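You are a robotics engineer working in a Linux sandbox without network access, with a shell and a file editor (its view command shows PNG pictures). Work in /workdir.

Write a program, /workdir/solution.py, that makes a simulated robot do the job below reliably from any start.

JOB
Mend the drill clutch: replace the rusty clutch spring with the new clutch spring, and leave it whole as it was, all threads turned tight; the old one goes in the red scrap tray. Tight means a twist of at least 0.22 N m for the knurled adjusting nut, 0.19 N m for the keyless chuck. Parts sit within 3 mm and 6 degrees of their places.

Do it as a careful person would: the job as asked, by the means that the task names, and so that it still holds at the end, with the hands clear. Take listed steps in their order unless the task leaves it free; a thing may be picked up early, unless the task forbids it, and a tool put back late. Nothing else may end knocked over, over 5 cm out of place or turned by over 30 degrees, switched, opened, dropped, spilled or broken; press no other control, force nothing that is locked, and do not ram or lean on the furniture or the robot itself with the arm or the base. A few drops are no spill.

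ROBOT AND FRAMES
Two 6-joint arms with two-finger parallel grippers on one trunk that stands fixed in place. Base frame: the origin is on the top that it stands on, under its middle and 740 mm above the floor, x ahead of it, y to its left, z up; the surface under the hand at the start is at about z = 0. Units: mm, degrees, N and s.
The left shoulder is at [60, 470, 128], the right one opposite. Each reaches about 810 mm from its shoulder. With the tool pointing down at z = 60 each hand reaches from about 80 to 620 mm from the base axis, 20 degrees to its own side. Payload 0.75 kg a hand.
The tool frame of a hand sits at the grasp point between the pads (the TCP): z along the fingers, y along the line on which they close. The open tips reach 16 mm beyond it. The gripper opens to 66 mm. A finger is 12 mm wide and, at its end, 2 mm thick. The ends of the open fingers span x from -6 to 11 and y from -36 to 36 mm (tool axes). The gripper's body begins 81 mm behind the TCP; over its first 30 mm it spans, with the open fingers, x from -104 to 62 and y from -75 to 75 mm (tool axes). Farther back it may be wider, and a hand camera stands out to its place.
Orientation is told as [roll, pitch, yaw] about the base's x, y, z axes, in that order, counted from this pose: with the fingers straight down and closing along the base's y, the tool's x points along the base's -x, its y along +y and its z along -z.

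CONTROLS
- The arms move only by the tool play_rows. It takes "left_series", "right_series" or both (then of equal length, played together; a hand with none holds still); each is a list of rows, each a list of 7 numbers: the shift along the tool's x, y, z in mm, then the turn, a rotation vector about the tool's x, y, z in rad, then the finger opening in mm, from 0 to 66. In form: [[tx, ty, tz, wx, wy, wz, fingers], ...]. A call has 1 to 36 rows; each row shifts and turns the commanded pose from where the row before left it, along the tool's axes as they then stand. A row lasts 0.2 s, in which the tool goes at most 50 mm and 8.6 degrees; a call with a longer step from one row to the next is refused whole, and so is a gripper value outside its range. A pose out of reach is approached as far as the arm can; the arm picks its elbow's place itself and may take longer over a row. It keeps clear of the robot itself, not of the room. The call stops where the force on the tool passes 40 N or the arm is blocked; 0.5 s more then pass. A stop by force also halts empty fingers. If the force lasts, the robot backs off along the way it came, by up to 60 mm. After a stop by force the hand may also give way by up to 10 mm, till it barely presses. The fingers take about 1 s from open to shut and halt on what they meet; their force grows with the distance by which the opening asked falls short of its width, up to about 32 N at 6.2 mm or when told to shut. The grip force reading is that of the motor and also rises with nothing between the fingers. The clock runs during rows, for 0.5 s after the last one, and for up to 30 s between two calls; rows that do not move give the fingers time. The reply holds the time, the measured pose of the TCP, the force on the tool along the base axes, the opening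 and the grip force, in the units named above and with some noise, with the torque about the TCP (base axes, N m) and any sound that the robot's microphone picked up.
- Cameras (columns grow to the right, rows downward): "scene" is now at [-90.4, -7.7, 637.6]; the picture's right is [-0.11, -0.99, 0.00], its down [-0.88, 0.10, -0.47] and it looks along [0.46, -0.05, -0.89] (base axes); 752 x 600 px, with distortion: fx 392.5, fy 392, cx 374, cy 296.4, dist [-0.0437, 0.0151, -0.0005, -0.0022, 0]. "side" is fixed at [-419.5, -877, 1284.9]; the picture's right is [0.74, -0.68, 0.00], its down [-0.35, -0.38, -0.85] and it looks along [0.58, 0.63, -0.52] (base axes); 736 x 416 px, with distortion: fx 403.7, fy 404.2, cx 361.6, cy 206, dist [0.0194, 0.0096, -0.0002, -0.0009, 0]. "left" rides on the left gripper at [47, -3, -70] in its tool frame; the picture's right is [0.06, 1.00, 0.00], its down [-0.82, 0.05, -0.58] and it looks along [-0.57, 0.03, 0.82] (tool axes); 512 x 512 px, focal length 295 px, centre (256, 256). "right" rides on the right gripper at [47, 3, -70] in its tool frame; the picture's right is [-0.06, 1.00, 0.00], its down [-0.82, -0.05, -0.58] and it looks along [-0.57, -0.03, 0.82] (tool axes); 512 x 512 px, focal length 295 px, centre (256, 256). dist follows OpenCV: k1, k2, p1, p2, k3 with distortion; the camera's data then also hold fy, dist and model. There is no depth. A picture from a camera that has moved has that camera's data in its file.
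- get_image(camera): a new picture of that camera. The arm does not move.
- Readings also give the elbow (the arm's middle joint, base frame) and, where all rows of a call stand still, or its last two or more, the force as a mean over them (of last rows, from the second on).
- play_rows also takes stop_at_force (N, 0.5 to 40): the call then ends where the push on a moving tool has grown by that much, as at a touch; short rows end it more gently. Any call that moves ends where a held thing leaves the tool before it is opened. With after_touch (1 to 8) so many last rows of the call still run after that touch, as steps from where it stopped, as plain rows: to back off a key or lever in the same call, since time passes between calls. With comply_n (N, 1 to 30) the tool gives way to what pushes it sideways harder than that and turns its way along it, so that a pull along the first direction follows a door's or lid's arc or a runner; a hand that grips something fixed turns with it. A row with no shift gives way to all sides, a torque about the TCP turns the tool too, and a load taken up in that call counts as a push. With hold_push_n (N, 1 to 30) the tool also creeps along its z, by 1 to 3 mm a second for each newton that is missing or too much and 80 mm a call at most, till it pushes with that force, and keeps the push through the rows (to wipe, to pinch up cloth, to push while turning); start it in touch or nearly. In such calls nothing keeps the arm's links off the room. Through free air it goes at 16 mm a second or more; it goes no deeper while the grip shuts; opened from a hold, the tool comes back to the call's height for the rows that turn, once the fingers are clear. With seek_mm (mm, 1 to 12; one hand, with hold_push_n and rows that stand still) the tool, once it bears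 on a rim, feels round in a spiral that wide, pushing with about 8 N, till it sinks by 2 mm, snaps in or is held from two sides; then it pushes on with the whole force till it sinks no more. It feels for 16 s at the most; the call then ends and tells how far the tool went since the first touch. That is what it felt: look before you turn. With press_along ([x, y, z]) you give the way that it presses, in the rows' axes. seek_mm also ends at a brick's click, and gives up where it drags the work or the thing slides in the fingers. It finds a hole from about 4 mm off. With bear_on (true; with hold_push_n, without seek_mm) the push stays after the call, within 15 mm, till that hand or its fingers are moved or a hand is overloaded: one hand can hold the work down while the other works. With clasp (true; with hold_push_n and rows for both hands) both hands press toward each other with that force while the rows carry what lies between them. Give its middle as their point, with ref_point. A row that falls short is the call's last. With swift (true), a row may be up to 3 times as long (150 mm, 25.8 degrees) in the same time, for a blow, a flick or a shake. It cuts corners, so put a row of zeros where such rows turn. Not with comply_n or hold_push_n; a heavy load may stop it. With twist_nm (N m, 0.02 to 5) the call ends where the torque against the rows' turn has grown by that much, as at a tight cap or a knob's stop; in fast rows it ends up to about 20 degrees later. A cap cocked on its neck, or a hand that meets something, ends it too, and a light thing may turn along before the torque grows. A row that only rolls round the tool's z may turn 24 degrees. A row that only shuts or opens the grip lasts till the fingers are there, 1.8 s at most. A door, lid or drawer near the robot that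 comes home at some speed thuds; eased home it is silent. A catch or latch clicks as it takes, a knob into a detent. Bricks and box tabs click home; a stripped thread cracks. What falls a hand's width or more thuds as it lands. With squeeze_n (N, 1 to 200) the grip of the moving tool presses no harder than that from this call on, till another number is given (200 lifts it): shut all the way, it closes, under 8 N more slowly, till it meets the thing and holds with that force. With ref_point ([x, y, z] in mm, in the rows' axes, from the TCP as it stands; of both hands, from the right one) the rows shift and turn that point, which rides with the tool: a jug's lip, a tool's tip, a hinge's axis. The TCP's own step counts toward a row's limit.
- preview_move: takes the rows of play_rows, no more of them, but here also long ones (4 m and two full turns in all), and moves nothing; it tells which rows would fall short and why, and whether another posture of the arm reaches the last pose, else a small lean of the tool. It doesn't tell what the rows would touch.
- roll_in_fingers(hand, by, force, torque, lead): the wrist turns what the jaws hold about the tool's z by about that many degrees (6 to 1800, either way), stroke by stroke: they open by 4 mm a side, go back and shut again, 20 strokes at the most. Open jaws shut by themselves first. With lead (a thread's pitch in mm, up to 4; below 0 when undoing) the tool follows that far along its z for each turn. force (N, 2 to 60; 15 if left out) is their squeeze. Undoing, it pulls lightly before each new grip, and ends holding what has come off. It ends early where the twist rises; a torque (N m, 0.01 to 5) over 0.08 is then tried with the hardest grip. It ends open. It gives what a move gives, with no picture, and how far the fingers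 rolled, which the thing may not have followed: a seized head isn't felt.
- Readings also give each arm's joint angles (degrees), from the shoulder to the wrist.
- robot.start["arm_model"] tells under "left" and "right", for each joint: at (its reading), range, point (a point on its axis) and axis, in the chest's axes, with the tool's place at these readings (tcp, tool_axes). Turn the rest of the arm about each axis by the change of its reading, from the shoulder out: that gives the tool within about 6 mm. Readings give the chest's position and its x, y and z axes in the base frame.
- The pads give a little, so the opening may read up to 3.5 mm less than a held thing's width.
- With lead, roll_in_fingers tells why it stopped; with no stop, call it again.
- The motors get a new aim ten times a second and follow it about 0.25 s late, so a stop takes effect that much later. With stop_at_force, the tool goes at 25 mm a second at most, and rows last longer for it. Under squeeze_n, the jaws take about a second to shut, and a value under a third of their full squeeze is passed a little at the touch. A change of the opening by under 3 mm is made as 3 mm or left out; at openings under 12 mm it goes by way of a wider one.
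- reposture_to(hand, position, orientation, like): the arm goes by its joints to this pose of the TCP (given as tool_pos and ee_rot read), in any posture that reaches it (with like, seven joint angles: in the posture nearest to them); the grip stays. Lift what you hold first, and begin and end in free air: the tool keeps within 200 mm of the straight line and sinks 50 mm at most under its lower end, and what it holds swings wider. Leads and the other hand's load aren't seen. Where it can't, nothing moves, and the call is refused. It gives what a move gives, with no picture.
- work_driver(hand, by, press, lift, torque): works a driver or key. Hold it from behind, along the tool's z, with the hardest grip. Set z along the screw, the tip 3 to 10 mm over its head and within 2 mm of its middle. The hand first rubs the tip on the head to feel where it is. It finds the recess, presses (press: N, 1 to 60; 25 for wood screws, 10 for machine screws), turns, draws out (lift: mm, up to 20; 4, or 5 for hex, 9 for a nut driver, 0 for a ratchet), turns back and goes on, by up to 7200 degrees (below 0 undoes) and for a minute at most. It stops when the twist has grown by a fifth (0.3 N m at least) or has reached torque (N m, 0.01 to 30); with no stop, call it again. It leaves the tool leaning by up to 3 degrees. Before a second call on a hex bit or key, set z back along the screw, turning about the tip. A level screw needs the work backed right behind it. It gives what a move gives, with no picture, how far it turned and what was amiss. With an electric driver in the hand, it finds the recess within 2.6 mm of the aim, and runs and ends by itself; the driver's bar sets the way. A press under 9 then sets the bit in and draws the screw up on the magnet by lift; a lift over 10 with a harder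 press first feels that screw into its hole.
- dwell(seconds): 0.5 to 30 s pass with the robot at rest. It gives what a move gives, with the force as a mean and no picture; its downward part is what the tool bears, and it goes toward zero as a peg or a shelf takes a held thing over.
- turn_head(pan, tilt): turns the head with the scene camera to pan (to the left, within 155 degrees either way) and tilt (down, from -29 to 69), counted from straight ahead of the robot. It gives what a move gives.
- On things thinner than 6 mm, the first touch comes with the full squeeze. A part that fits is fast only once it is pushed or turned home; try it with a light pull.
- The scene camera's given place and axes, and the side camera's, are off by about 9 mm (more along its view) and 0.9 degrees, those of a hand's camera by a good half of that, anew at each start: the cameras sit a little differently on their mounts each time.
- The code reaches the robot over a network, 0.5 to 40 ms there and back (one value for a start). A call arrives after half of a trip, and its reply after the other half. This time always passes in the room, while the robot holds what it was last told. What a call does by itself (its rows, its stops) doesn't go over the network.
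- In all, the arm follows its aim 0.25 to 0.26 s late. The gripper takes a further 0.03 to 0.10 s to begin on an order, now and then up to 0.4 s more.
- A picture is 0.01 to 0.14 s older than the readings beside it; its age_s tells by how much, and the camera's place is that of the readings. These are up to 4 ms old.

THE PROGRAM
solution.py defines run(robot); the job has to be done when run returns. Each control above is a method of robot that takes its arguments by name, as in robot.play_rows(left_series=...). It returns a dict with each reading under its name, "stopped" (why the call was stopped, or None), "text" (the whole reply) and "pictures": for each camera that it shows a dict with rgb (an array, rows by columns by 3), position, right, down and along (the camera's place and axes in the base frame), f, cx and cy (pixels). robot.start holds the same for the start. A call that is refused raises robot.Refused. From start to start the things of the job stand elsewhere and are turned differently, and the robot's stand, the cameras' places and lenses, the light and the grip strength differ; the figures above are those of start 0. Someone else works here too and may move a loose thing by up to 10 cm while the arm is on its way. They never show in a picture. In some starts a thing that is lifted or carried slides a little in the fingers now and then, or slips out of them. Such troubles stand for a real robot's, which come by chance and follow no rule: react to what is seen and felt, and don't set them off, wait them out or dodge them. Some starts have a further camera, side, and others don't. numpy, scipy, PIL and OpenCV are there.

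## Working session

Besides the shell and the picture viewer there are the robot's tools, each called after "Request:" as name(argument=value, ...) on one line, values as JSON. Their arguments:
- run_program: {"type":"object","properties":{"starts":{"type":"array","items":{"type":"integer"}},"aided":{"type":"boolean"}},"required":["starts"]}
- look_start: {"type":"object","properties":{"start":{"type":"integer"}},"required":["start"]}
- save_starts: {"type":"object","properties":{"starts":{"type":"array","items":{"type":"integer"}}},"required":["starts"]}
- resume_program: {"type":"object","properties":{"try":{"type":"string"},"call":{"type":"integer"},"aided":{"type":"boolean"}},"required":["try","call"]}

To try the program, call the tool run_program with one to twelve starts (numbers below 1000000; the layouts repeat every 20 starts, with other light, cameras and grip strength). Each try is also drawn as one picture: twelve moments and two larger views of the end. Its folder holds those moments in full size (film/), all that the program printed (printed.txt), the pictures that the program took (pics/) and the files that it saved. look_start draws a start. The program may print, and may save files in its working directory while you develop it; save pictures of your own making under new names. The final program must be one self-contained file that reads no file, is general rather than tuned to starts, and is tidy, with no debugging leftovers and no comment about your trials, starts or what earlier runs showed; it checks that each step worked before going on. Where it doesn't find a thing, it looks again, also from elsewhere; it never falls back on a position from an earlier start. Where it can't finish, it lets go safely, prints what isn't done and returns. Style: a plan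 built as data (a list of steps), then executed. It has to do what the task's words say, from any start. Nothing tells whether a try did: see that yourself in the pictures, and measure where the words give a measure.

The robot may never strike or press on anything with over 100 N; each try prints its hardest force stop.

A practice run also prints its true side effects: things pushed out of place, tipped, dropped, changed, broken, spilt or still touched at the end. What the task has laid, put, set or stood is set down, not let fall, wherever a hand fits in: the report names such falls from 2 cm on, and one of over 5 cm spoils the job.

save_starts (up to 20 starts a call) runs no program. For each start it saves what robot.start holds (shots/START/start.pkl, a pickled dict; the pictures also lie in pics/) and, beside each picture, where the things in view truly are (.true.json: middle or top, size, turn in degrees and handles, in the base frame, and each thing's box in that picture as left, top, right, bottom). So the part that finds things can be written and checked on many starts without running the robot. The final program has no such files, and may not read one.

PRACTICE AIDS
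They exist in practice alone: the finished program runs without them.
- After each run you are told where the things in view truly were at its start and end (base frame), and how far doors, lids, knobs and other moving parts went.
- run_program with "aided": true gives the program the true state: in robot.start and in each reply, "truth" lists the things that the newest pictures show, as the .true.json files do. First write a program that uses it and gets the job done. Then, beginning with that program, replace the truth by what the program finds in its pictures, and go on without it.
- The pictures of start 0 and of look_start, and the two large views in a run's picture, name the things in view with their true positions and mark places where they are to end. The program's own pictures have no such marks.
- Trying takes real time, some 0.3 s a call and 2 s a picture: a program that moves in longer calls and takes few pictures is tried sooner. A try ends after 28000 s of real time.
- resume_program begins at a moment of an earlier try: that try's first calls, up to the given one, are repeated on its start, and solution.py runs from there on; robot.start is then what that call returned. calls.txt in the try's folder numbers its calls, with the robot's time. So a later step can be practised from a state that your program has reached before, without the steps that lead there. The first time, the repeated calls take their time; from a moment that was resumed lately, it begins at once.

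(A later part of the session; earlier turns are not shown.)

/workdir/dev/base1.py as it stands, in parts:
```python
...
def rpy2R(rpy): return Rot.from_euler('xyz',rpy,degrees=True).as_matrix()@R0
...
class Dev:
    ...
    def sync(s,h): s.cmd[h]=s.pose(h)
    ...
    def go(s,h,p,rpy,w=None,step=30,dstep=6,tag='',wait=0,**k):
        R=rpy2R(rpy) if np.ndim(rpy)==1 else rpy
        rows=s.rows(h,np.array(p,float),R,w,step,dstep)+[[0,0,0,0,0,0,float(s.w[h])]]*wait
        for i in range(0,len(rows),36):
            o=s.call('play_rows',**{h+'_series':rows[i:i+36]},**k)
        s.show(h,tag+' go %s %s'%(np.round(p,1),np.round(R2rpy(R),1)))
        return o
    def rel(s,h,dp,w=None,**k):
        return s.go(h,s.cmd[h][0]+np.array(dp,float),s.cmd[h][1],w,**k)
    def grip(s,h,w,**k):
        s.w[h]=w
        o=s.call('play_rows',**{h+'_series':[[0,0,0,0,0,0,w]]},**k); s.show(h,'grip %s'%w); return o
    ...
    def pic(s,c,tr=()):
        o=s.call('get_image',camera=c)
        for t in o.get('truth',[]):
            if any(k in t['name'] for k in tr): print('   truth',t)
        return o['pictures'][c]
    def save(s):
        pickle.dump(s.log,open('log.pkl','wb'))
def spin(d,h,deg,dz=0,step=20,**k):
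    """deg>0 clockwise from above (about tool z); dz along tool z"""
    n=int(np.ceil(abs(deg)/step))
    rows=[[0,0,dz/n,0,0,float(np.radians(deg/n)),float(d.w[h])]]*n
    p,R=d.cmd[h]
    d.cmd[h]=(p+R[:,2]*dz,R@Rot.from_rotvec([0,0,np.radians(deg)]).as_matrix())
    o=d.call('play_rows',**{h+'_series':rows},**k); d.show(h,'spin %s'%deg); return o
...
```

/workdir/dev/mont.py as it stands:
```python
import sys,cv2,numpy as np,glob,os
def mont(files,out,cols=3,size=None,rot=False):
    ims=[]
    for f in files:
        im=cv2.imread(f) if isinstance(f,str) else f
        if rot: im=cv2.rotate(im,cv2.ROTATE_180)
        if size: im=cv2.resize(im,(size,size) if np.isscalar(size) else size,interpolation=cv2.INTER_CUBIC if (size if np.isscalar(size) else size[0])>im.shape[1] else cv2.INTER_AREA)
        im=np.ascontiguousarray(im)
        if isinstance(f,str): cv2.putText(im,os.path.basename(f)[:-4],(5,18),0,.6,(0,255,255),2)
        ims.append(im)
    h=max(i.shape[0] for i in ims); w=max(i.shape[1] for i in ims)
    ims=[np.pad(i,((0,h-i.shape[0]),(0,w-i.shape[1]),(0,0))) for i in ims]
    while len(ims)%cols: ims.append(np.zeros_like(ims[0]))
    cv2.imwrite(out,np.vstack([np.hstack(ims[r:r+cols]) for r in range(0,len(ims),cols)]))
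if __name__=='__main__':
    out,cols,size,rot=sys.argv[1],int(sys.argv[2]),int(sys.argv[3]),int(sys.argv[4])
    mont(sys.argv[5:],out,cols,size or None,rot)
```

View /workdir/pics/a.png

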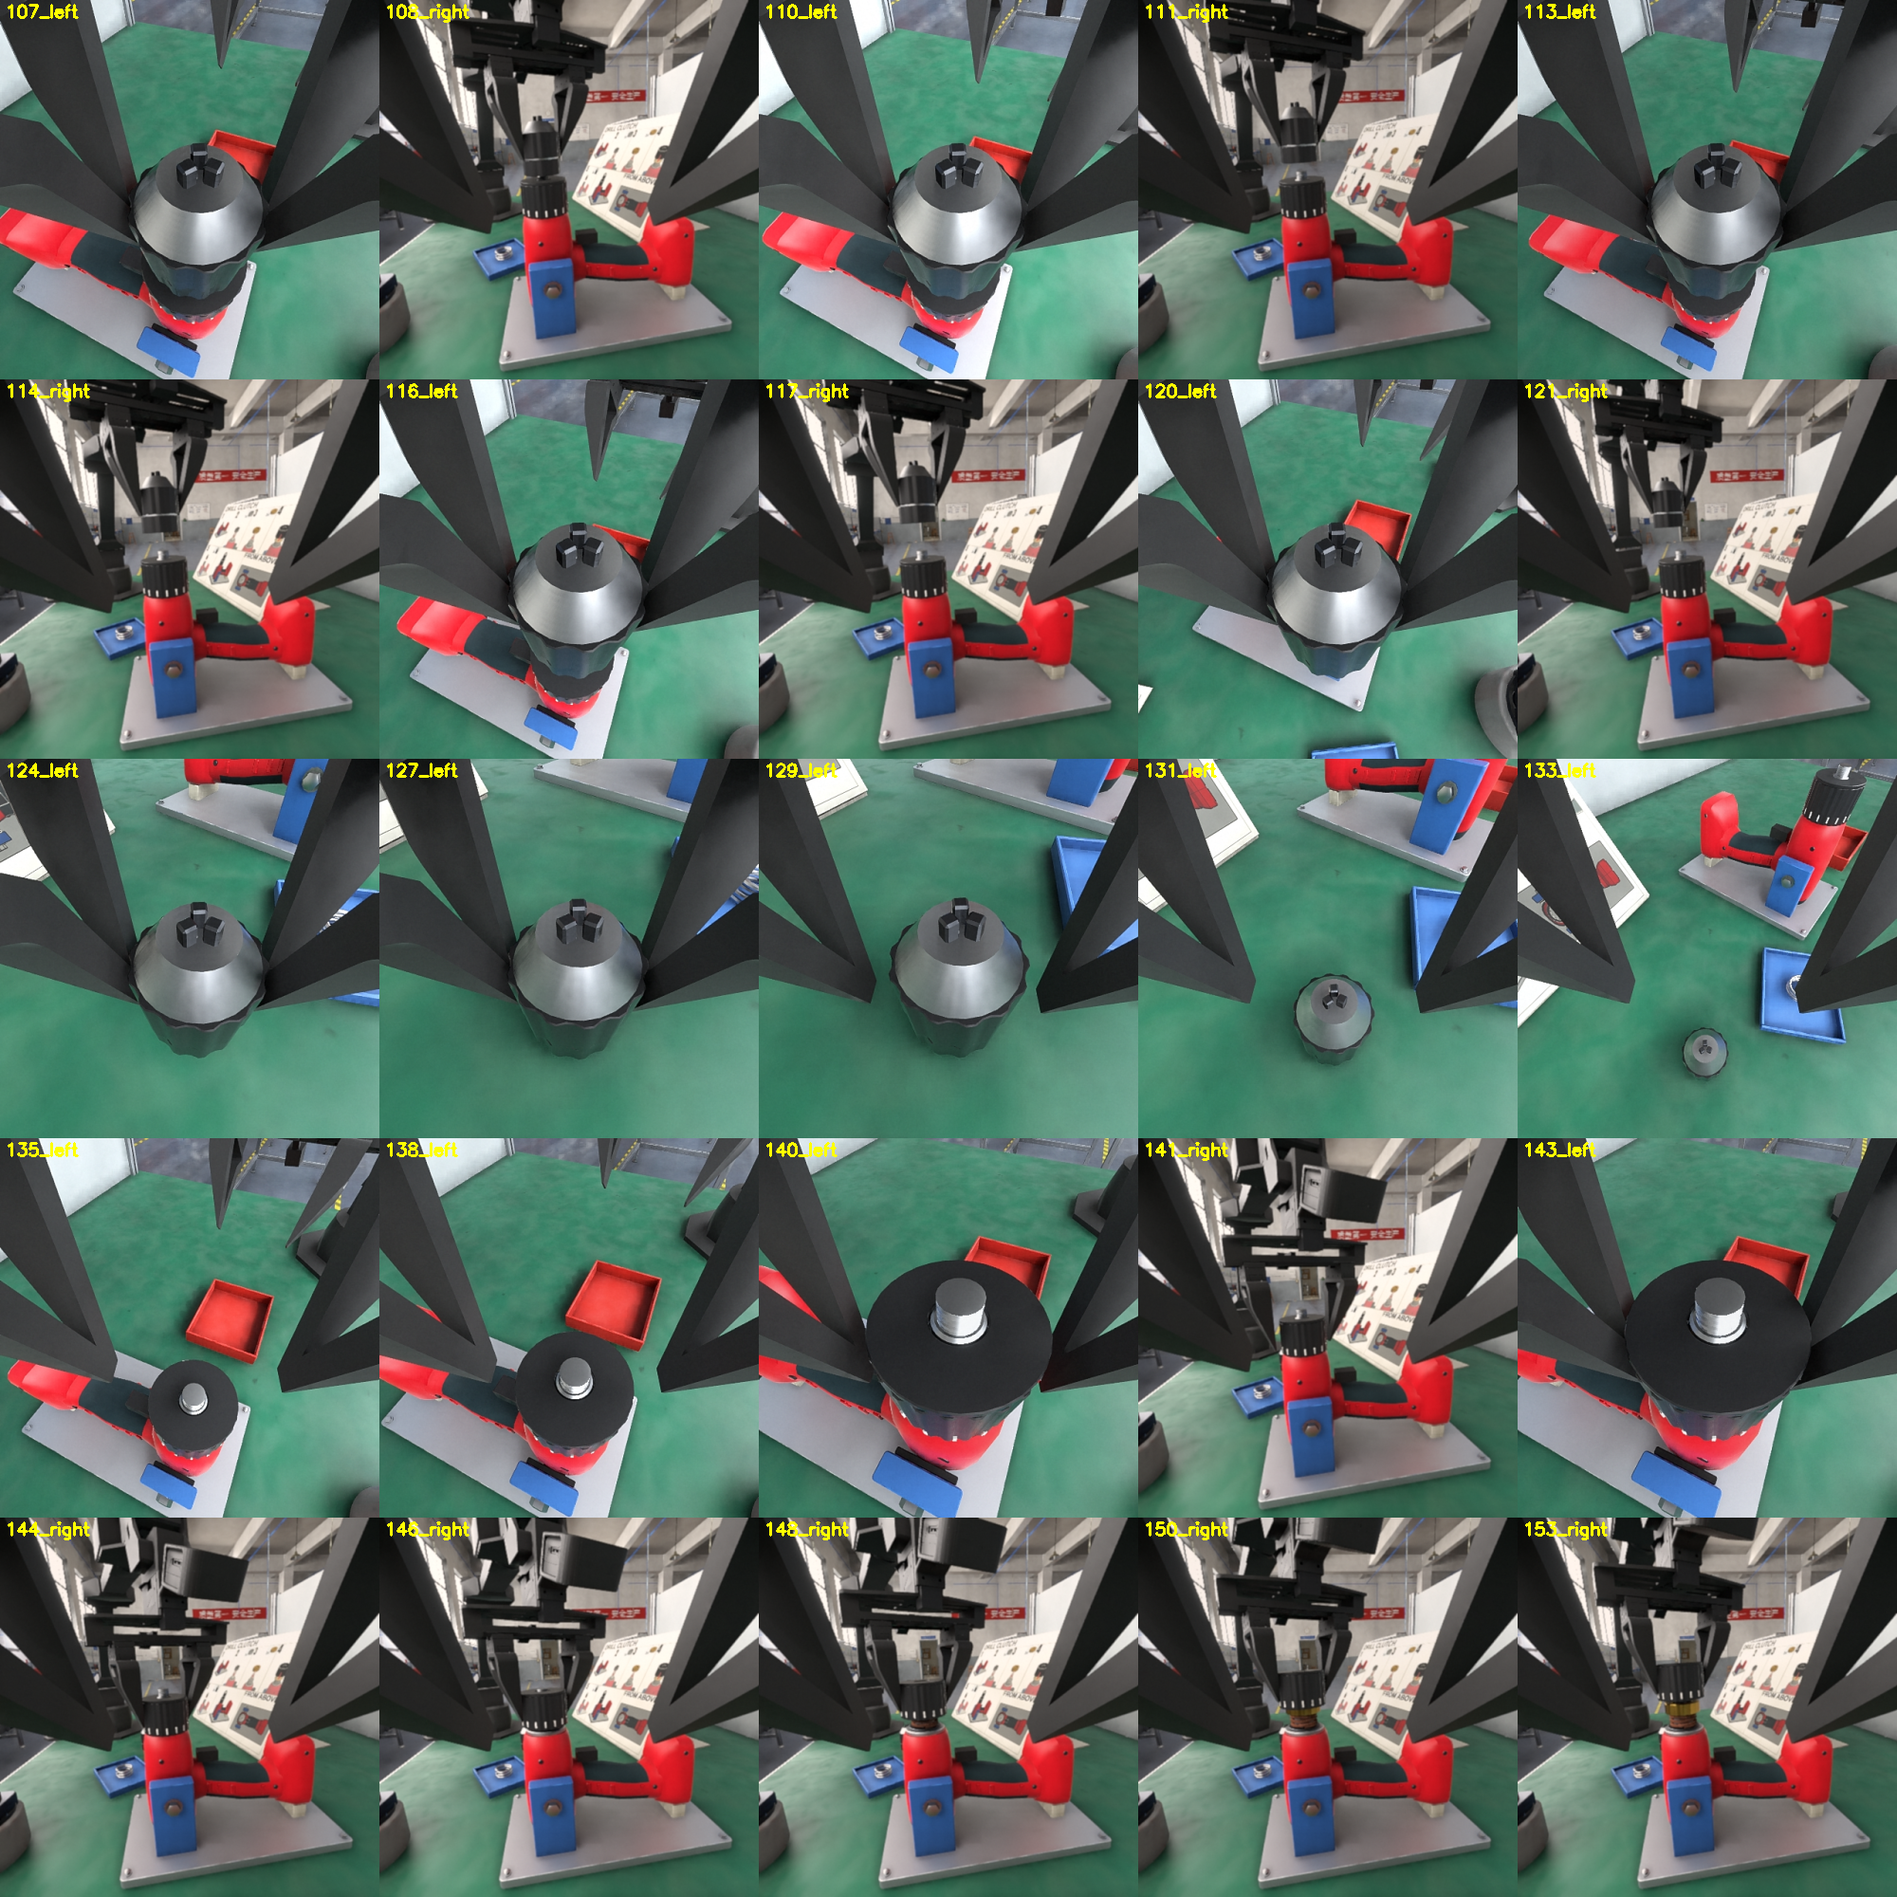

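```bash
cd /workdir/dev; grep "stopped in row" ../runs/006_start0/printed.txt | cut -c200-700; cat base1.py > ../solution.py; cat >> ../solution.py <<'EOF'
def run(robot):
    d=Dev(robot)
    L='left'
    d.cmd[L]=(np.array([230.,0,204]),rpy2R([0,0,-70])); d.w[L]=0
    d.rel(L,[0,0,30],step=8); d.pic(L,['collar'])
    d.go(L,[250,150,220],[0,0,-60],step=20);
    d.go(L,[270,180,60],[0,0,-55]); d.pic(L,['collar'])
    d.rel(L,[0,0,-50],step=4,stop_at_force=6); d.pic(L,['collar']); d.sync(L)
    d.grip(L,66); d.pic(L,['collar'])
    d.rel(L,[0,0,60]);  d.pic(L,['collar'])
    d.go(L,[250,150,200],[0,-20,-70]);  d.pic(L)
    d.go(L,[225,30,160],[0,-50,-70]);  d.pic(L,['nut','rusty'])
    d.go(L,[225,30,220],[0,-20,-70]);  d.pic(L,['nut','rusty'])
    d.go(L,[230,0,230],[0,0,-70]); d.pic(L)
    spin(d,L,160)
    d.go(L,[228.5,0,188],[0,0,130],step=8); d.pic(L); d.pic('right',['nut'])
    d.rel(L,[0,0,-4])
    for i in range(6):
        d.grip(L,0); 
        spin(d,L,-160,-.6); d.pic('right',['nut'])
        spin(d,L,-160,-.6); d.pic('right',['nut'])
        d.grip(L,56)
        spin(d,L,320)
    d.save()
EOF
```

```text
d in row 12 (left hand): the force on the tool changed by as much as was asked; the commanded pose now lies on the row's line, as far along as the tool got ["stopped in row 12 (left hand): the force on the tool changed by as much as was asked; the commanded pose now lies on the row's line, as far along as the tool got"]
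```

Request:
resume_program(try="006_start0", call=126, aided=true)

```text
start 0: the program ran to its end; ended at 232 s after 66 calls; force stops 0; side effects: none; picture: runs/007_start0/film.png
truly, at the start (base frame, mm): clutch spring middle [145.0, 151.0, 12.0], turned -62.0 degrees; clutch collar middle [230.0, 0.0, 154.0], turned -90.0 degrees; keyless chuck middle [230.0, 0.0, 206.0], turned -90.0 degrees; red scrap tray top [240.0, -200.0, 4.0], turned -90.0 degrees; leaflet middle [473.0, 371.0, 133.0], turned -79.0 degrees; scrap tray middle [240.0, -200.0, 13.0], turned -90.0 degrees
truly, at the end (base frame, mm): clutch spring middle [145.0, 151.0, 12.0], turned -62.0 degrees; knurled adjusting nut middle [230.0, 0.0, 173.0], turned 14.0 degrees; clutch collar middle [270.0, 180.0, 20.0], turned -74.0 degrees; keyless chuck middle [188.0, 283.0, 32.0], turned -48.0 degrees; rusty clutch spring middle [230.0, 0.0, 148.0], turned -90.0 degrees; red scrap tray top [240.0, -200.0, 4.0], turned -90.0 degrees; scrap tray middle [240.0, -200.0, 13.0], turned -90.0 degrees; spares tray middle [145.0, 151.0, 6.0], turned -62.0 degrees
228.8, 0.3, 185.4] r [-0.5, -0.8, 130.2] F [-1.7, 5.5, -4.6] T [-0.25, -0.06, 0.0] w 56.6 0.0 q [70.3, 30.5, 0.0, 54.0, -0.3, 96.4, -159.5] None []
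53 grip 0 t 210.8 l p [231.4, 1.7, 185.4] r [-0.9, -0.7, 130.2] F [3.2, -6.9, 2.3] T [0.4, -0.05, 0.01] w 38.4 31.2 q [70.1, 30.5, 0.0, 54.0, -0.6, 96.5, -159.8] None []
54 spin -160 t 212.9 l p [231.8, 0.9, 186.4] r [0.4, 0.7, -70.5] F [-1.7, 5.5, 0.8] T [-0.24, -0.2, -0.04] w 38.4 32.0 q [70.0, 30.5, 0.0, 53.8, -0.4, 96.5, -0.5] None []
   truth {'name': 'knurled adjusting nut', 'centre': [230.0, 0.0, 170.0], 'size': [40.0, 40.0, 12.0], 'yaw': -101.0, 'tilt': 0, 'foot_top_z': [164.0, 176.0]}
56 spin -160 t 215.0 l p [231.6, 1.8, 187.6] r [-0.1, -1.0, 89.7] F [-3.3, 11.4, -7.5] T [-0.34, -0.33, -0.03] w 38.4 32.3 q [70.0, 30.5, 0.0, 53.6, -0.4, 96.8, 159.6] None []
   truth {'name': 'knurled adjusting nut', 'centre': [230.0, 0.0, 171.0], 'size': [40.0, 40.0, 12.0], 'yaw': 58.0, 'tilt': 0, 'foot_top_z': [165.0, 177.0]}
58 grip 56 t 216.8 l p [231.6, 1.8, 187.6] r [-0.1, -1.0, 89.9] F [-1.1, 2.8, -2.2] T [-0.26, -0.07, 0.03] w 55.4 0.0 q [70.0, 30.5, 0.0, 53.6, -0.4, 96.8, 159.8] None []
59 spin 320 t 220.6 l p [228.1, -0.0, 188.0] r [-0.5, -0.6, 130.2] F [-0.5, -0.6, 0.7] T [0.24, 0.01, 0.0] w 55.4 0.0 q [70.4, 30.5, 0.0, 53.5, -0.3, 96.7, -159.4] None []
60 grip 0 t 222.2 l p [231.8, 1.3, 188.3] r [-0.5, -0.6, 130.3] F [3.5, -5.8, 3.0] T [0.32, -0.02, 0.02] w 38.6 31.9 q [70.0, 30.5, 0.0, 53.5, -0.3, 96.7, -159.9] None []
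61 spin -160 t 224.3 l p [231.4, 1.8, 188.9] r [0.4, 0.8, -70.3] F [-3.0, 12.7, -2.9] T [-0.29, -0.28, -0.02] w 38.6 32.0 q [70.0, 30.4, 0.0, 53.5, -0.4, 97.0, -0.3] None []
   truth {'name': 'knurled adjusting nut', 'centre': [230.0, 0.0, 172.0], 'size': [40.0, 40.0, 12.0], 'yaw': -145.0, 'tilt': 0, 'foot_top_z': [166.0, 178.0]}
63 spin -160 t 226.5 l p [231.9, 1.0, 189.7] r [-0.2, -0.7, 89.9] F [2.6, -8.4, 4.4] T [0.19, -0.12, -0.04] w 38.4 31.6 q [70.0, 30.4, 0.0, 53.3, -0.4, 96.9, 159.8] None []
   truth {'name': 'knurled adjusting nut', 'centre': [230.0, 0.0, 173.0], 'size': [40.0, 40.0, 12.0], 'yaw': 14.0, 'tilt': 0, 'foot_top_z': [167.0, 179.0]}
65 grip 56 t 228.0 l p [231.9, 1.0, 189.7] r [-0.2, -0.7, 90.0] F [-1.6, 2.9, -2.0] T [-0.23, -0.08, 0.02] w 55.4 0.0 q [70.1, 30.4, 0.0, 53.2, -0.4, 96.9, 160.0] None []
66 spin 320 t 231.8 l p [228.3, 0.1, 190.1] r [-0.5, -0.5, 130.3] F [-3.8, 9.6, -4.9] T [-0.29, -0.11, -0.04] w 55.4 0.0 q [70.4, 30.4, 0.0, 53.2, -0.3, 97.0, -159.4] None []
```

```bash
cd /workdir/runs; D=$(ls -d */ | tail -1); head -52 ${D}printed.txt | cut -c1-230; ls ${D}pics/*.png | xargs -n1 basename | xargs; tail -3 ${D}calls.txt; python3 ../dev/mont.py ../pics/a.png 4 500 1 $(ls ${D}pics/*.png | head -12)
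```

```text
1  go [230.   0. 234.] [  0.   0. -70.] t 145.2 l p [231.8, 1.8, 230.3] r [0.0, 0.7, -69.8] F [-6.1, 16.7, -9.9] T [-0.22, -0.08, -0.01] w 51.5 31.9 q [69.9, 32.9, 0.0, 41.2, 0.0, 106.7, 0.0] None []
   truth {'name': 'clutch collar', 'centre': [230.0, 0.0, 227.0], 'size': [53.0, 53.0, 39.0], 'yaw': -90.0, 'tilt': 1, 'foot_top_z': [206.0, 247.0]}
3  go [250 150 220] [  0.   0. -60.] t 147.3 l p [252.5, 148.9, 213.6] r [0.0, 1.3, -59.9] F [6.0, -9.4, 3.9] T [0.27, 0.12, 0.01] w 51.5 32.1 q [59.1, 3.8, 0.0, 88.1, -0.1, 89.5, -0.9] None []
4  go [270 180  60] [  0.   0. -55.] t 149.1 l p [270.9, 180.8, 61.9] r [-0.2, -0.2, -54.7] F [1.7, -1.2, 3.9] T [0.17, 0.19, 0.01] w 51.5 32.0 q [53.8, 7.9, 0.0, 113.2, 0.2, 58.7, -1.1] None []
   truth {'name': 'clutch collar', 'centre': [269.0, 181.0, 59.0], 'size': [53.0, 53.0, 39.0], 'yaw': -74.0, 'tilt': 2, 'foot_top_z': [38.0, 80.0]}
6  go [270. 180.  10.] [  0.   0. -55.] t 152.1 l p [271.7, 179.5, 22.7] r [-0.2, 0.0, -54.6] F [-0.6, 1.2, -1.7] T [-0.29, -0.22, 0.02] w 51.5 32.0 q [53.8, 12.6, 0.0, 115.6, 0.2, 51.9, -1.0] stopped in row 13 (left hand): the fo
   truth {'name': 'clutch collar', 'centre': [270.0, 179.0, 20.0], 'size': [53.0, 53.0, 39.0], 'yaw': -74.0, 'tilt': 0, 'foot_top_z': [0.0, 39.0]}
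8 grip 66 t 153.1 l p [271.2, 180.5, 22.7] r [-0.2, 0.3, -54.6] F [-3.9, 4.3, -1.7] T [-0.26, -0.16, 0.03] w 65.5 0.1 q [53.8, 12.6, 0.0, 115.5, 0.2, 52.2, -1.0] None []
   truth {'name': 'clutch collar', 'centre': [270.0, 180.0, 20.0], 'size': [53.0, 53.0, 39.0], 'yaw': -74.0, 'tilt': 0, 'foot_top_z': [0.0, 39.0]}
10  go [271.7 179.5  82.7] [ -0.2   0.  -54.6] t 154.0 l p [270.6, 181.5, 76.3] r [-0.2, 1.3, -54.6] F [-0.1, 0.0, -6.3] T [-0.15, -0.13, 0.01] w 65.5 0.1 q [53.8, 7.4, 0.0, 110.8, 0.2, 63.1, -0.9] None []
   truth {'name': 'clutch collar', 'centre': [270.0, 180.0, 20.0], 'size': [53.0, 53.0, 39.0], 'yaw': -74.0, 'tilt': 0, 'foot_top_z': [0.0, 39.0]}
12  go [250 150 200] [  0. -20. -70.] t 155.7 l p [249.7, 152.9, 192.3] r [0.0, -18.4, -69.7] F [0.6, -0.2, -4.6] T [0.27, 0.06, -0.01] w 65.5 0.1 q [57.0, -8.9, 0.0, 108.9, 4.5, 62.1, -14.2] None []
14  go [225  30 160] [ -0. -50. -70.] t 157.4 l p [225.1, 28.0, 165.0] r [0.4, -50.1, -70.4] F [0.9, -1.0, 5.1] T [0.22, -0.01, -0.03] w 65.5 0.1 q [69.3, -1.5, 0.0, 118.6, 2.1, 12.9, -2.9] None []
   truth {'name': 'knurled adjusting nut', 'centre': [230.0, 0.0, 162.0], 'size': [40.0, 40.0, 12.0], 'yaw': -90.0, 'tilt': 0, 'foot_top_z': [156.0, 168.0]}
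   truth {'name': 'rusty clutch spring', 'centre': [230.0, 0.0, 148.0], 'size': [32.0, 32.0, 16.0], 'yaw': -90.0, 'tilt': 0, 'foot_top_z': [140.0, 156.0]}
16  go [225  30 220] [  0. -20. -70.] t 159.2 l p [224.4, 31.9, 219.0] r [0.3, -20.0, -70.0] F [-3.4, 9.2, -4.8] T [-0.17, 0.01, -0.03] w 65.5 0.1 q [69.5, 7.9, 0.0, 84.1, -0.1, 68.1, -0.5] None []
   truth {'name': 'knurled adjusting nut', 'centre': [230.0, 0.0, 162.0], 'size': [40.0, 40.0, 12.0], 'yaw': -90.0, 'tilt': 0, 'foot_top_z': [156.0, 168.0]}
   truth {'name': 'rusty clutch spring', 'centre': [230.0, 0.0, 148.0], 'size': [32.0, 32.0, 16.0], 'yaw': -90.0, 'tilt': 0, 'foot_top_z': [140.0, 156.0]}
18  go [230   0 230] [  0.   0. -70.] t 160.6 l p [228.9, 1.8, 230.0] r [0.3, 0.0, -70.1] F [-5.6, 15.3, -6.7] T [-0.17, 0.02, -0.04] w 65.5 0.0 q [70.3, 31.6, 0.0, 43.5, -0.3, 105.0, 0.1] None []
20 spin 160 t 162.7 l p [229.0, 0.8, 230.8] r [-0.3, -0.2, 130.0] F [-3.7, 10.1, -4.5] T [0.15, 0.02, 0.0] w 65.5 0.0 q [70.3, 32.3, 0.0, 42.1, -0.3, 105.8, -159.9] None []
21  go [228.5   0.  188. ] [  0.   0. 130.] t 164.4 l p [229.5, -1.7, 177.6] r [-0.7, -1.2, 129.7] F [6.6, -20.2, 5.1] T [0.28, 0.05, 0.03] w 65.5 0.0 q [70.3, 31.4, 0.0, 54.0, -0.3, 96.0, -160.1] None []
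   truth {'name': 'knurled adjusting nut', 'centre': [230.0, 0.0, 162.0], 'size': [40.0, 40.0, 12.0], 'yaw': -90.0, 'tilt': 0, 'foot_top_z': [156.0, 168.0]}
24  go [228.5   0.  184. ] [  0.   0. 130.] t 165.2 l p [229.3, -0.8, 174.3] r [-0.7, -1.2, 129.7] F [6.6, -18.4, 4.2] T [0.26, 0.01, -0.02] w 65.5 0.0 q [70.3, 31.1, 0.0, 55.2, -0.3, 95.0, -160.1] None []
25 grip 0 t 166.8 l p [232.6, 0.2, 174.2] r [-0.9, -1.1, 130.2] F [7.5, -18.2, 3.4] T [0.27, 0.22, -0.02] w 38.9 32.1 q [70.0, 31.0, 0.0, 55.3, -0.5, 95.0, -159.9] None []
26 spin -160 t 169.0 l p [231.4, 2.3, 175.1] r [0.3, 1.8, -70.5] F [3.2, -4.2, -0.2] T [-0.04, 0.07, -0.03] w 38.9 31.4 q [70.0, 30.9, 0.0, 55.3, -0.3, 95.6, -0.6] None []
   truth {'name': 'knurled adjusting nut', 'centre': [230.0, 0.0, 163.0], 'size': [40.0, 40.0, 12.0], 'yaw': 70.0, 'tilt': 0, 'foot_top_z': [157.0, 169.0]}
28 spin -160 t 171.1 l p [231.4, -0.1, 175.5] r [0.0, -1.3, 89.6] F [4.0, -9.9, -0.7] T [0.23, 0.31, -0.09] w 38.6 31.6 q [70.1, 30.9, 0.0, 55.2, -0.4, 95.0, 159.6] None []
   truth {'name': 'knurled adjusting nut', 'centre': [230.0, 0.0, 164.0], 'size': [40.0, 40.0, 12.0], 'yaw': -129.0, 'tilt': 0, 'foot_top_z': [158.0, 170.0]}
30 grip 56 t 172.5 l p [231.3, 0.1, 175.6] r [0.0, -1.3, 89.7] F [-3.4, 9.6, -4.2] T [-0.3, -0.08, -0.04] w 55.7 0.0 q [70.1, 30.9, 0.0, 55.2, -0.4, 95.1, 159.7] None []
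31 spin 320 t 176.2 l p [228.4, -0.9, 177.9] r [-0.6, -1.1, 130.4] F [4.3, -9.5, 3.0] T [0.25, 0.13, -0.03] w 55.7 0.2 q [70.4, 30.8, 0.0, 54.9, -0.2, 95.4, -159.3] None []
32 grip 0 t 177.3 l p [232.1, 0.7, 177.6] r [-0.8, -1.0, 130.4] F [4.6, -8.1, 2.0] T [0.29, 0.28, 0.03] w 38.4 32.0 q [70.0, 30.8, 0.0, 55.0, -0.4, 95.4, -159.6] None []
33 spin -160 t 179.5 l p [231.6, 1.9, 178.4] r [0.4, 1.4, -70.4] F [0.0, 2.4, 0.5] T [-0.33, 0.05, -0.03] w 38.4 31.6 q [70.0, 30.7, 0.0, 54.9, -0.4, 95.8, -0.5] None []
   truth {'name': 'knurled adjusting nut', 'centre': [230.0, 0.0, 165.0], 'size': [40.0, 40.0, 12.0], 'yaw': 30.0, 'tilt': 0, 'foot_top_z': [159.0, 171.0]}
35 spin -160 t 181.6 l p [231.6, 0.6, 179.3] r [0.0, -1.1, 89.7] F [6.4, -13.0, 4.2] T [0.19, 0.3, -0.06] w 38.4 31.7 q [70.0, 30.7, 0.0, 54.8, -0.3, 95.5, 159.7] None []
   truth {'name': 'knurled adjusting nut', 'centre': [230.0, 0.0, 166.0], 'size': [40.0, 40.0, 12.0], 'yaw': -170.0, 'tilt': 0, 'foot_top_z': [160.0, 172.0]}
37 grip 56 t 183.4 l p [231.4, 1.0, 179.5] r [0.1, -1.3, 89.8] F [-3.5, 9.9, -4.6] T [-0.28, -0.09, -0.01] w 55.4 0.0 q [70.1, 30.7, 0.0, 54.8, -0.3, 95.7, 159.7] None []
38 spin 320 t 187.1 l p [228.0, -0.0, 180.4] r [-0.7, -1.0, 130.3] F [-0.5, 1.8, -3.2] T [-0.27, -0.15, -0.03] w 55.4 0.1 q [70.5, 30.7, 0.0, 54.7, -0.3, 95.8, -159.3] None []
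39 grip 0 t 188.8 l p [232.1, 0.8, 180.2] r [-0.8, -0.8, 130.5] F [-1.1, 4.2, -2.9] T [-0.27, -0.17, 0.01] w 38.4 31.5 q [70.0, 30.7, 0.0, 54.7, -0.5, 95.6, -159.5] None []
40 spin -160 t 190.9 l p [231.8, 2.0, 180.8] r [0.5, 1.3, -70.4] F [-0.2, 4.0, -0.3] T [-0.23, -0.22, -0.01] w 38.4 31.1 q [70.1, 30.6, 0.0, 54.7, -0.5, 96.0, -0.4] None []
   truth {'name': 'knurled adjusting nut', 'centre': [230.0, 0.0, 166.0], 'size': [40.0, 40.0, 12.0], 'yaw': -14.0, 'tilt': 0, 'foot_top_z': [160.0, 172.0]}
42 spin -160 t 193.1 l p [231.5, 0.6, 181.4] r [-0.1, -1.0, 89.7] F [-2.8, 9.0, -10.8] T [-0.37, -0.2, -0.1] w 38.4 31.7 q [70.1, 30.6, 0.0, 54.5, -0.4, 95.7, 159.7] None []
   truth {'name': 'knurled adjusting nut', 'centre': [230.0, 0.0, 167.0], 'size': [40.0, 40.0, 12.0], 'yaw': 146.0, 'tilt': 0, 'foot_top_z': [161.0, 173.0]}
44 grip 56 t 194.9 l p [231.4, 1.0, 181.5] r [0.0, -1.2, 89.8] F [-2.5, 9.6, -4.5] T [-0.24, -0.08, -0.03] w 56.6 0.0 q [70.1, 30.7, 0.0, 54.5, -0.4, 95.9, 159.8] None []
45 spin 320 t 198.6 l p [228.1, 0.3, 183.2] r [-0.7, -0.9, 130.0] F [-1.2, 2.2, -2.4] T [-0.04, -0.11, 0.03] w 56.6 0.0 q [70.5, 30.6, 0.0, 54.2, -0.4, 96.2, -159.6] None []
46 grip 0 t 200.3 l p [231.9, 1.0, 183.1] r [-0.7, -0.8, 130.4] F [1.6, -3.4, -0.7] T [0.0, 0.06, -0.02] w 38.4 32.1 q [70.0, 30.6, 0.0, 54.2, -0.4, 96.1, -159.7] None []
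47 spin -160 t 202.4 l p [231.7, 1.9, 183.7] r [0.4, 1.0, -70.4] F [-1.1, 6.3, 0.8] T [-0.26, -0.27, -0.03] w 38.4 32.1 q [70.1, 30.5, 0.0, 54.3, -0.5, 96.3, -0.4] None []
   truth {'name': 'knurled adjusting nut', 'centre': [230.0, 0.0, 168.0], 'size': [40.0, 40.0, 12.0], 'yaw': -58.0, 'tilt': 0, 'foot_top_z': [162.0, 174.0]}
49 spin -160 t 204.5 l p [231.7, 1.0, 184.6] r [-0.1, -0.9, 89.7] F [0.4, 3.5, -4.6] T [-0.12, -0.12, -0.07] w 38.4 31.9 q [70.1, 30.5, 0.0, 54.2, -0.4, 96.1, 159.7] None []
   truth {'name': 'knurled adjusting nut', 'centre': [230.0, 0.0, 169.0], 'size': [40.0, 40.0, 12.0], 'yaw': 102.0, 'tilt': 0, 'foot_top_z': [163.0, 175.0]}
51 grip 56 t 205.9 l p [231.6, 1.3, 184.7] r [-0.1, -1.0, 89.9] F [-4.1, 10.4, -5.0] T [-0.27, -0.11, 0.0] w 56.6 0.1 q [70.1, 30.5, 0.0, 54.1, -0.4, 96.3, 159.8] None []
52 spin 320 t 209.6 l p [228.8, 0.3, 185.4] r [-0.5, -0.8, 130.2] F [-1.7, 5.5, -4.6] T [-0.25, -0.06, 0.0] w 56.6 0.0 q [70.3, 30.5, 0.0, 54.0, -0.3, 96.4, -159.5] None []
53 grip 0 t 210.8 l p [231.4, 1.7, 185.4] r [-0.9, -0.7, 130.2] F [3.2, -6.9, 2.3] T [0.4, -0.05, 0.01] w 38.4 31.2 q [70.1, 30.5, 0.0, 54.0, -0.6, 96.5, -159.8] None []
155_right.png 157_left.png 160_left.png 163_left.png 165_left.png 167_left.png 169_left.png 171_left.png 173_left.png 176_left.png 179_left.png 180_right.png 184_right.png 187_right.png 192_right.png 195_right.png 200_right.png 203_right.png 208_right.png 211_right.png 216_right.png 218_right.png 224_right.png 226_right.png
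190 226.5 s get_image
191 228.0 s play_rows
192 231.8 s play_rows
```

View /workdir/pics/a.png

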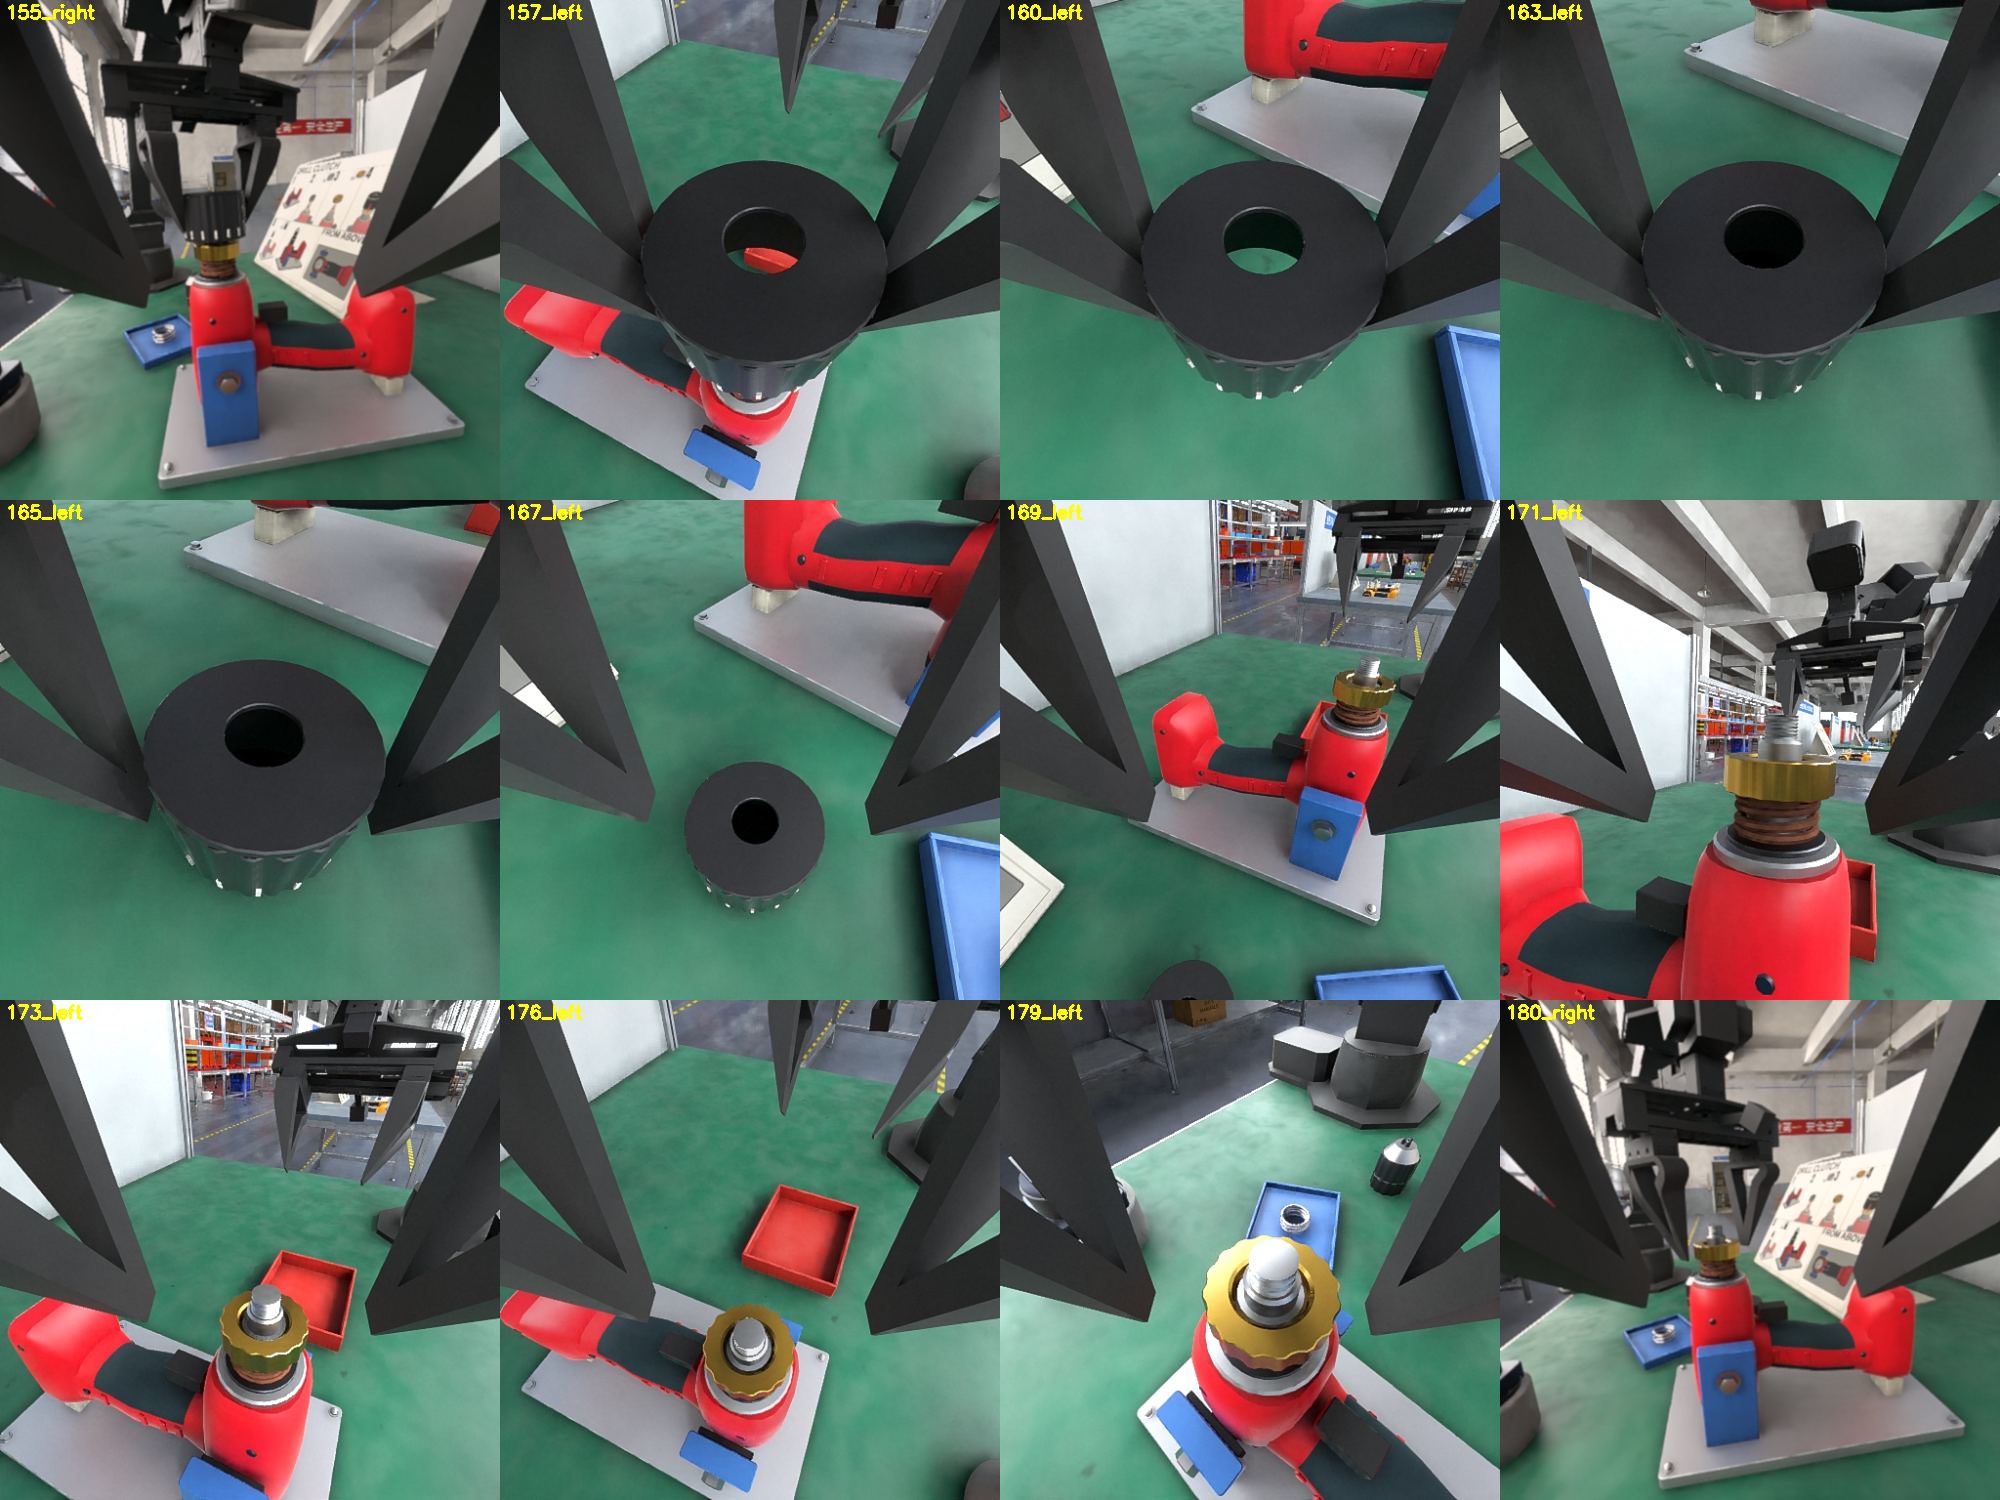

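```bash
cd /workdir/dev; cat base1.py > ../solution.py; cat >> ../solution.py <<'EOF'
def run(robot):
    d=Dev(robot)
    L='left'
    d.cmd[L]=(np.array([228.5,0,191.2]),rpy2R([0,0,130])); d.w[L]=56
    d.rel(L,[1.5,0,-3])
    d.grip(L,0); 
    for i in range(4):
        spin(d,L,-80,-.5); d.pic('right',['nut'])
    d.grip(L,56); d.pic('right',['nut'])
    spin(d,L,320)
    d.grip(L,0); 
    for i in range(4):
        spin(d,L,-80,-.5); d.pic('right',['nut'])
    d.grip(L,56); d.pic('right',['nut'])
    spin(d,L,160); d.pic(L)
    d.grip(L,0); d.pic(L)
    for i in range(3):
        d.rel(L,[0,0,8],step=4); d.pic(L,['nut'])
    d.save()
EOF
```

```text
(no output)
```

Request:
resume_program(try="007_start0", call=192, aided=true)

```text
start 0: the program ran to its end; ended at 260 s after 34 calls; force stops 0; side effects: rw nut is still touched; picture: runs/008_start0/film.png
truly, at the start (base frame, mm): clutch spring middle [145.0, 151.0, 12.0], turned -62.0 degrees; clutch collar middle [230.0, 0.0, 154.0], turned -90.0 degrees; keyless chuck middle [230.0, 0.0, 206.0], turned -90.0 degrees; red scrap tray top [240.0, -200.0, 4.0], turned -90.0 degrees; leaflet middle [473.0, 371.0, 133.0], turned -79.0 degrees; scrap tray middle [240.0, -200.0, 13.0], turned -90.0 degrees
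truly, at the end (base frame, mm): clutch spring middle [145.0, 151.0, 12.0], turned -62.0 degrees; knurled adjusting nut middle [227.0, -1.0, 198.0], turned -72.0 degrees; clutch collar middle [270.0, 180.0, 20.0], turned -74.0 degrees; keyless chuck middle [188.0, 283.0, 32.0], turned -48.0 degrees; rusty clutch spring middle [230.0, 0.0, 148.0], turned -90.0 degrees; red scrap tray top [240.0, -200.0, 4.0], turned -90.0 degrees; scrap tray middle [240.0, -200.0, 13.0], turned -90.0 degrees; spares tray middle [145.0, 151.0, 6.0], turned -62.0 degrees
230.0, 0.0, 175.0], 'size': [40.0, 40.0, 12.0], 'yaw': 128.0, 'tilt': 1, 'foot_top_z': [168.0, 181.0]}
19 spin -80 t 250.0 l p [231.1, 1.1, 191.6] r [0.6, -0.4, 9.8] F [-1.3, 3.7, 0.3] T [0.09, -0.06, 0.01] w 38.6 31.7 q [70.2, 30.3, 0.0, 53.1, -0.5, 97.1, 79.9] None []
   truth {'name': 'knurled adjusting nut', 'centre': [230.0, 0.0, 175.0], 'size': [40.0, 40.0, 12.0], 'yaw': -152.0, 'tilt': 1, 'foot_top_z': [168.0, 182.0]}
21 spin -80 t 251.5 l p [231.3, 0.9, 191.5] r [-0.3, -0.6, 89.9] F [1.7, -3.8, 2.2] T [0.29, 0.06, 0.0] w 38.6 31.7 q [70.1, 30.3, 0.0, 53.1, -0.5, 97.0, 160.0] None []
   truth {'name': 'knurled adjusting nut', 'centre': [230.0, 0.0, 175.0], 'size': [40.0, 40.0, 12.0], 'yaw': -72.0, 'tilt': 1, 'foot_top_z': [169.0, 181.0]}
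23 grip 56 t 252.8 l p [231.4, 0.8, 191.2] r [-0.3, -0.6, 90.1] F [-1.2, 3.9, -2.2] T [-0.26, -0.03, 0.0] w 55.7 0.1 q [70.1, 30.3, 0.0, 53.2, -0.5, 96.9, 160.1] None []
   truth {'name': 'knurled adjusting nut', 'centre': [230.0, 0.0, 174.0], 'size': [40.0, 40.0, 12.0], 'yaw': -72.0, 'tilt': 0, 'foot_top_z': [168.0, 180.0]}
25 spin 160 t 255.0 l p [230.2, 0.6, 191.8] r [0.4, 0.4, -69.5] F [-4.7, 12.9, -6.9] T [-0.26, -0.08, 0.0] w 55.7 0.0 q [70.2, 30.3, 0.0, 53.1, -0.4, 97.0, 0.6] None []
27 grip 0 t 256.6 l p [231.7, 1.1, 192.6] r [0.6, 0.4, -70.0] F [0.4, -0.8, 0.7] T [0.27, 0.09, 0.0] w 39.1 31.4 q [70.1, 30.3, 0.0, 52.9, -0.6, 97.3, 0.1] None []
29  go [230.    0.  200.2] [  0.   0. -70.] t 257.6 l p [230.4, 1.1, 200.4] r [0.5, 0.2, -70.1] F [-4.6, 13.6, -7.4] T [-0.2, -0.15, 0.01] w 39.1 31.8 q [70.2, 30.4, 0.0, 51.4, -0.5, 98.6, 0.0] None []
   truth {'name': 'knurled adjusting nut', 'centre': [229.0, -1.0, 182.0], 'size': [40.0, 40.0, 12.0], 'yaw': -72.0, 'tilt': 0, 'foot_top_z': [176.0, 188.0]}
31  go [230.    0.  208.2] [  0.   0. -70.] t 258.8 l p [228.9, 1.3, 209.2] r [0.2, 0.6, -70.2] F [-6.2, 16.3, -8.8] T [-0.25, -0.18, 0.03] w 39.1 31.7 q [70.3, 31.0, 0.0, 48.6, -0.2, 101.0, 0.0] None []
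   truth {'name': 'knurled adjusting nut', 'centre': [227.0, -1.0, 191.0], 'size': [40.0, 40.0, 12.0], 'yaw': -72.0, 'tilt': 0, 'foot_top_z': [185.0, 197.0]}
33  go [230.    0.  216.2] [  0.   0. -70.] t 259.7 l p [229.0, 0.6, 216.2] r [0.2, 0.5, -70.2] F [-6.6, 18.1, -7.7] T [-0.27, -0.18, -0.01] w 39.1 32.6 q [70.3, 31.5, 0.0, 46.4, -0.2, 102.7, 0.0] None []
   truth {'name': 'knurled adjusting nut', 'centre': [227.0, -1.0, 198.0], 'size': [40.0, 40.0, 12.0], 'yaw': -72.0, 'tilt': 0, 'foot_top_z': [192.0, 204.0]}
```

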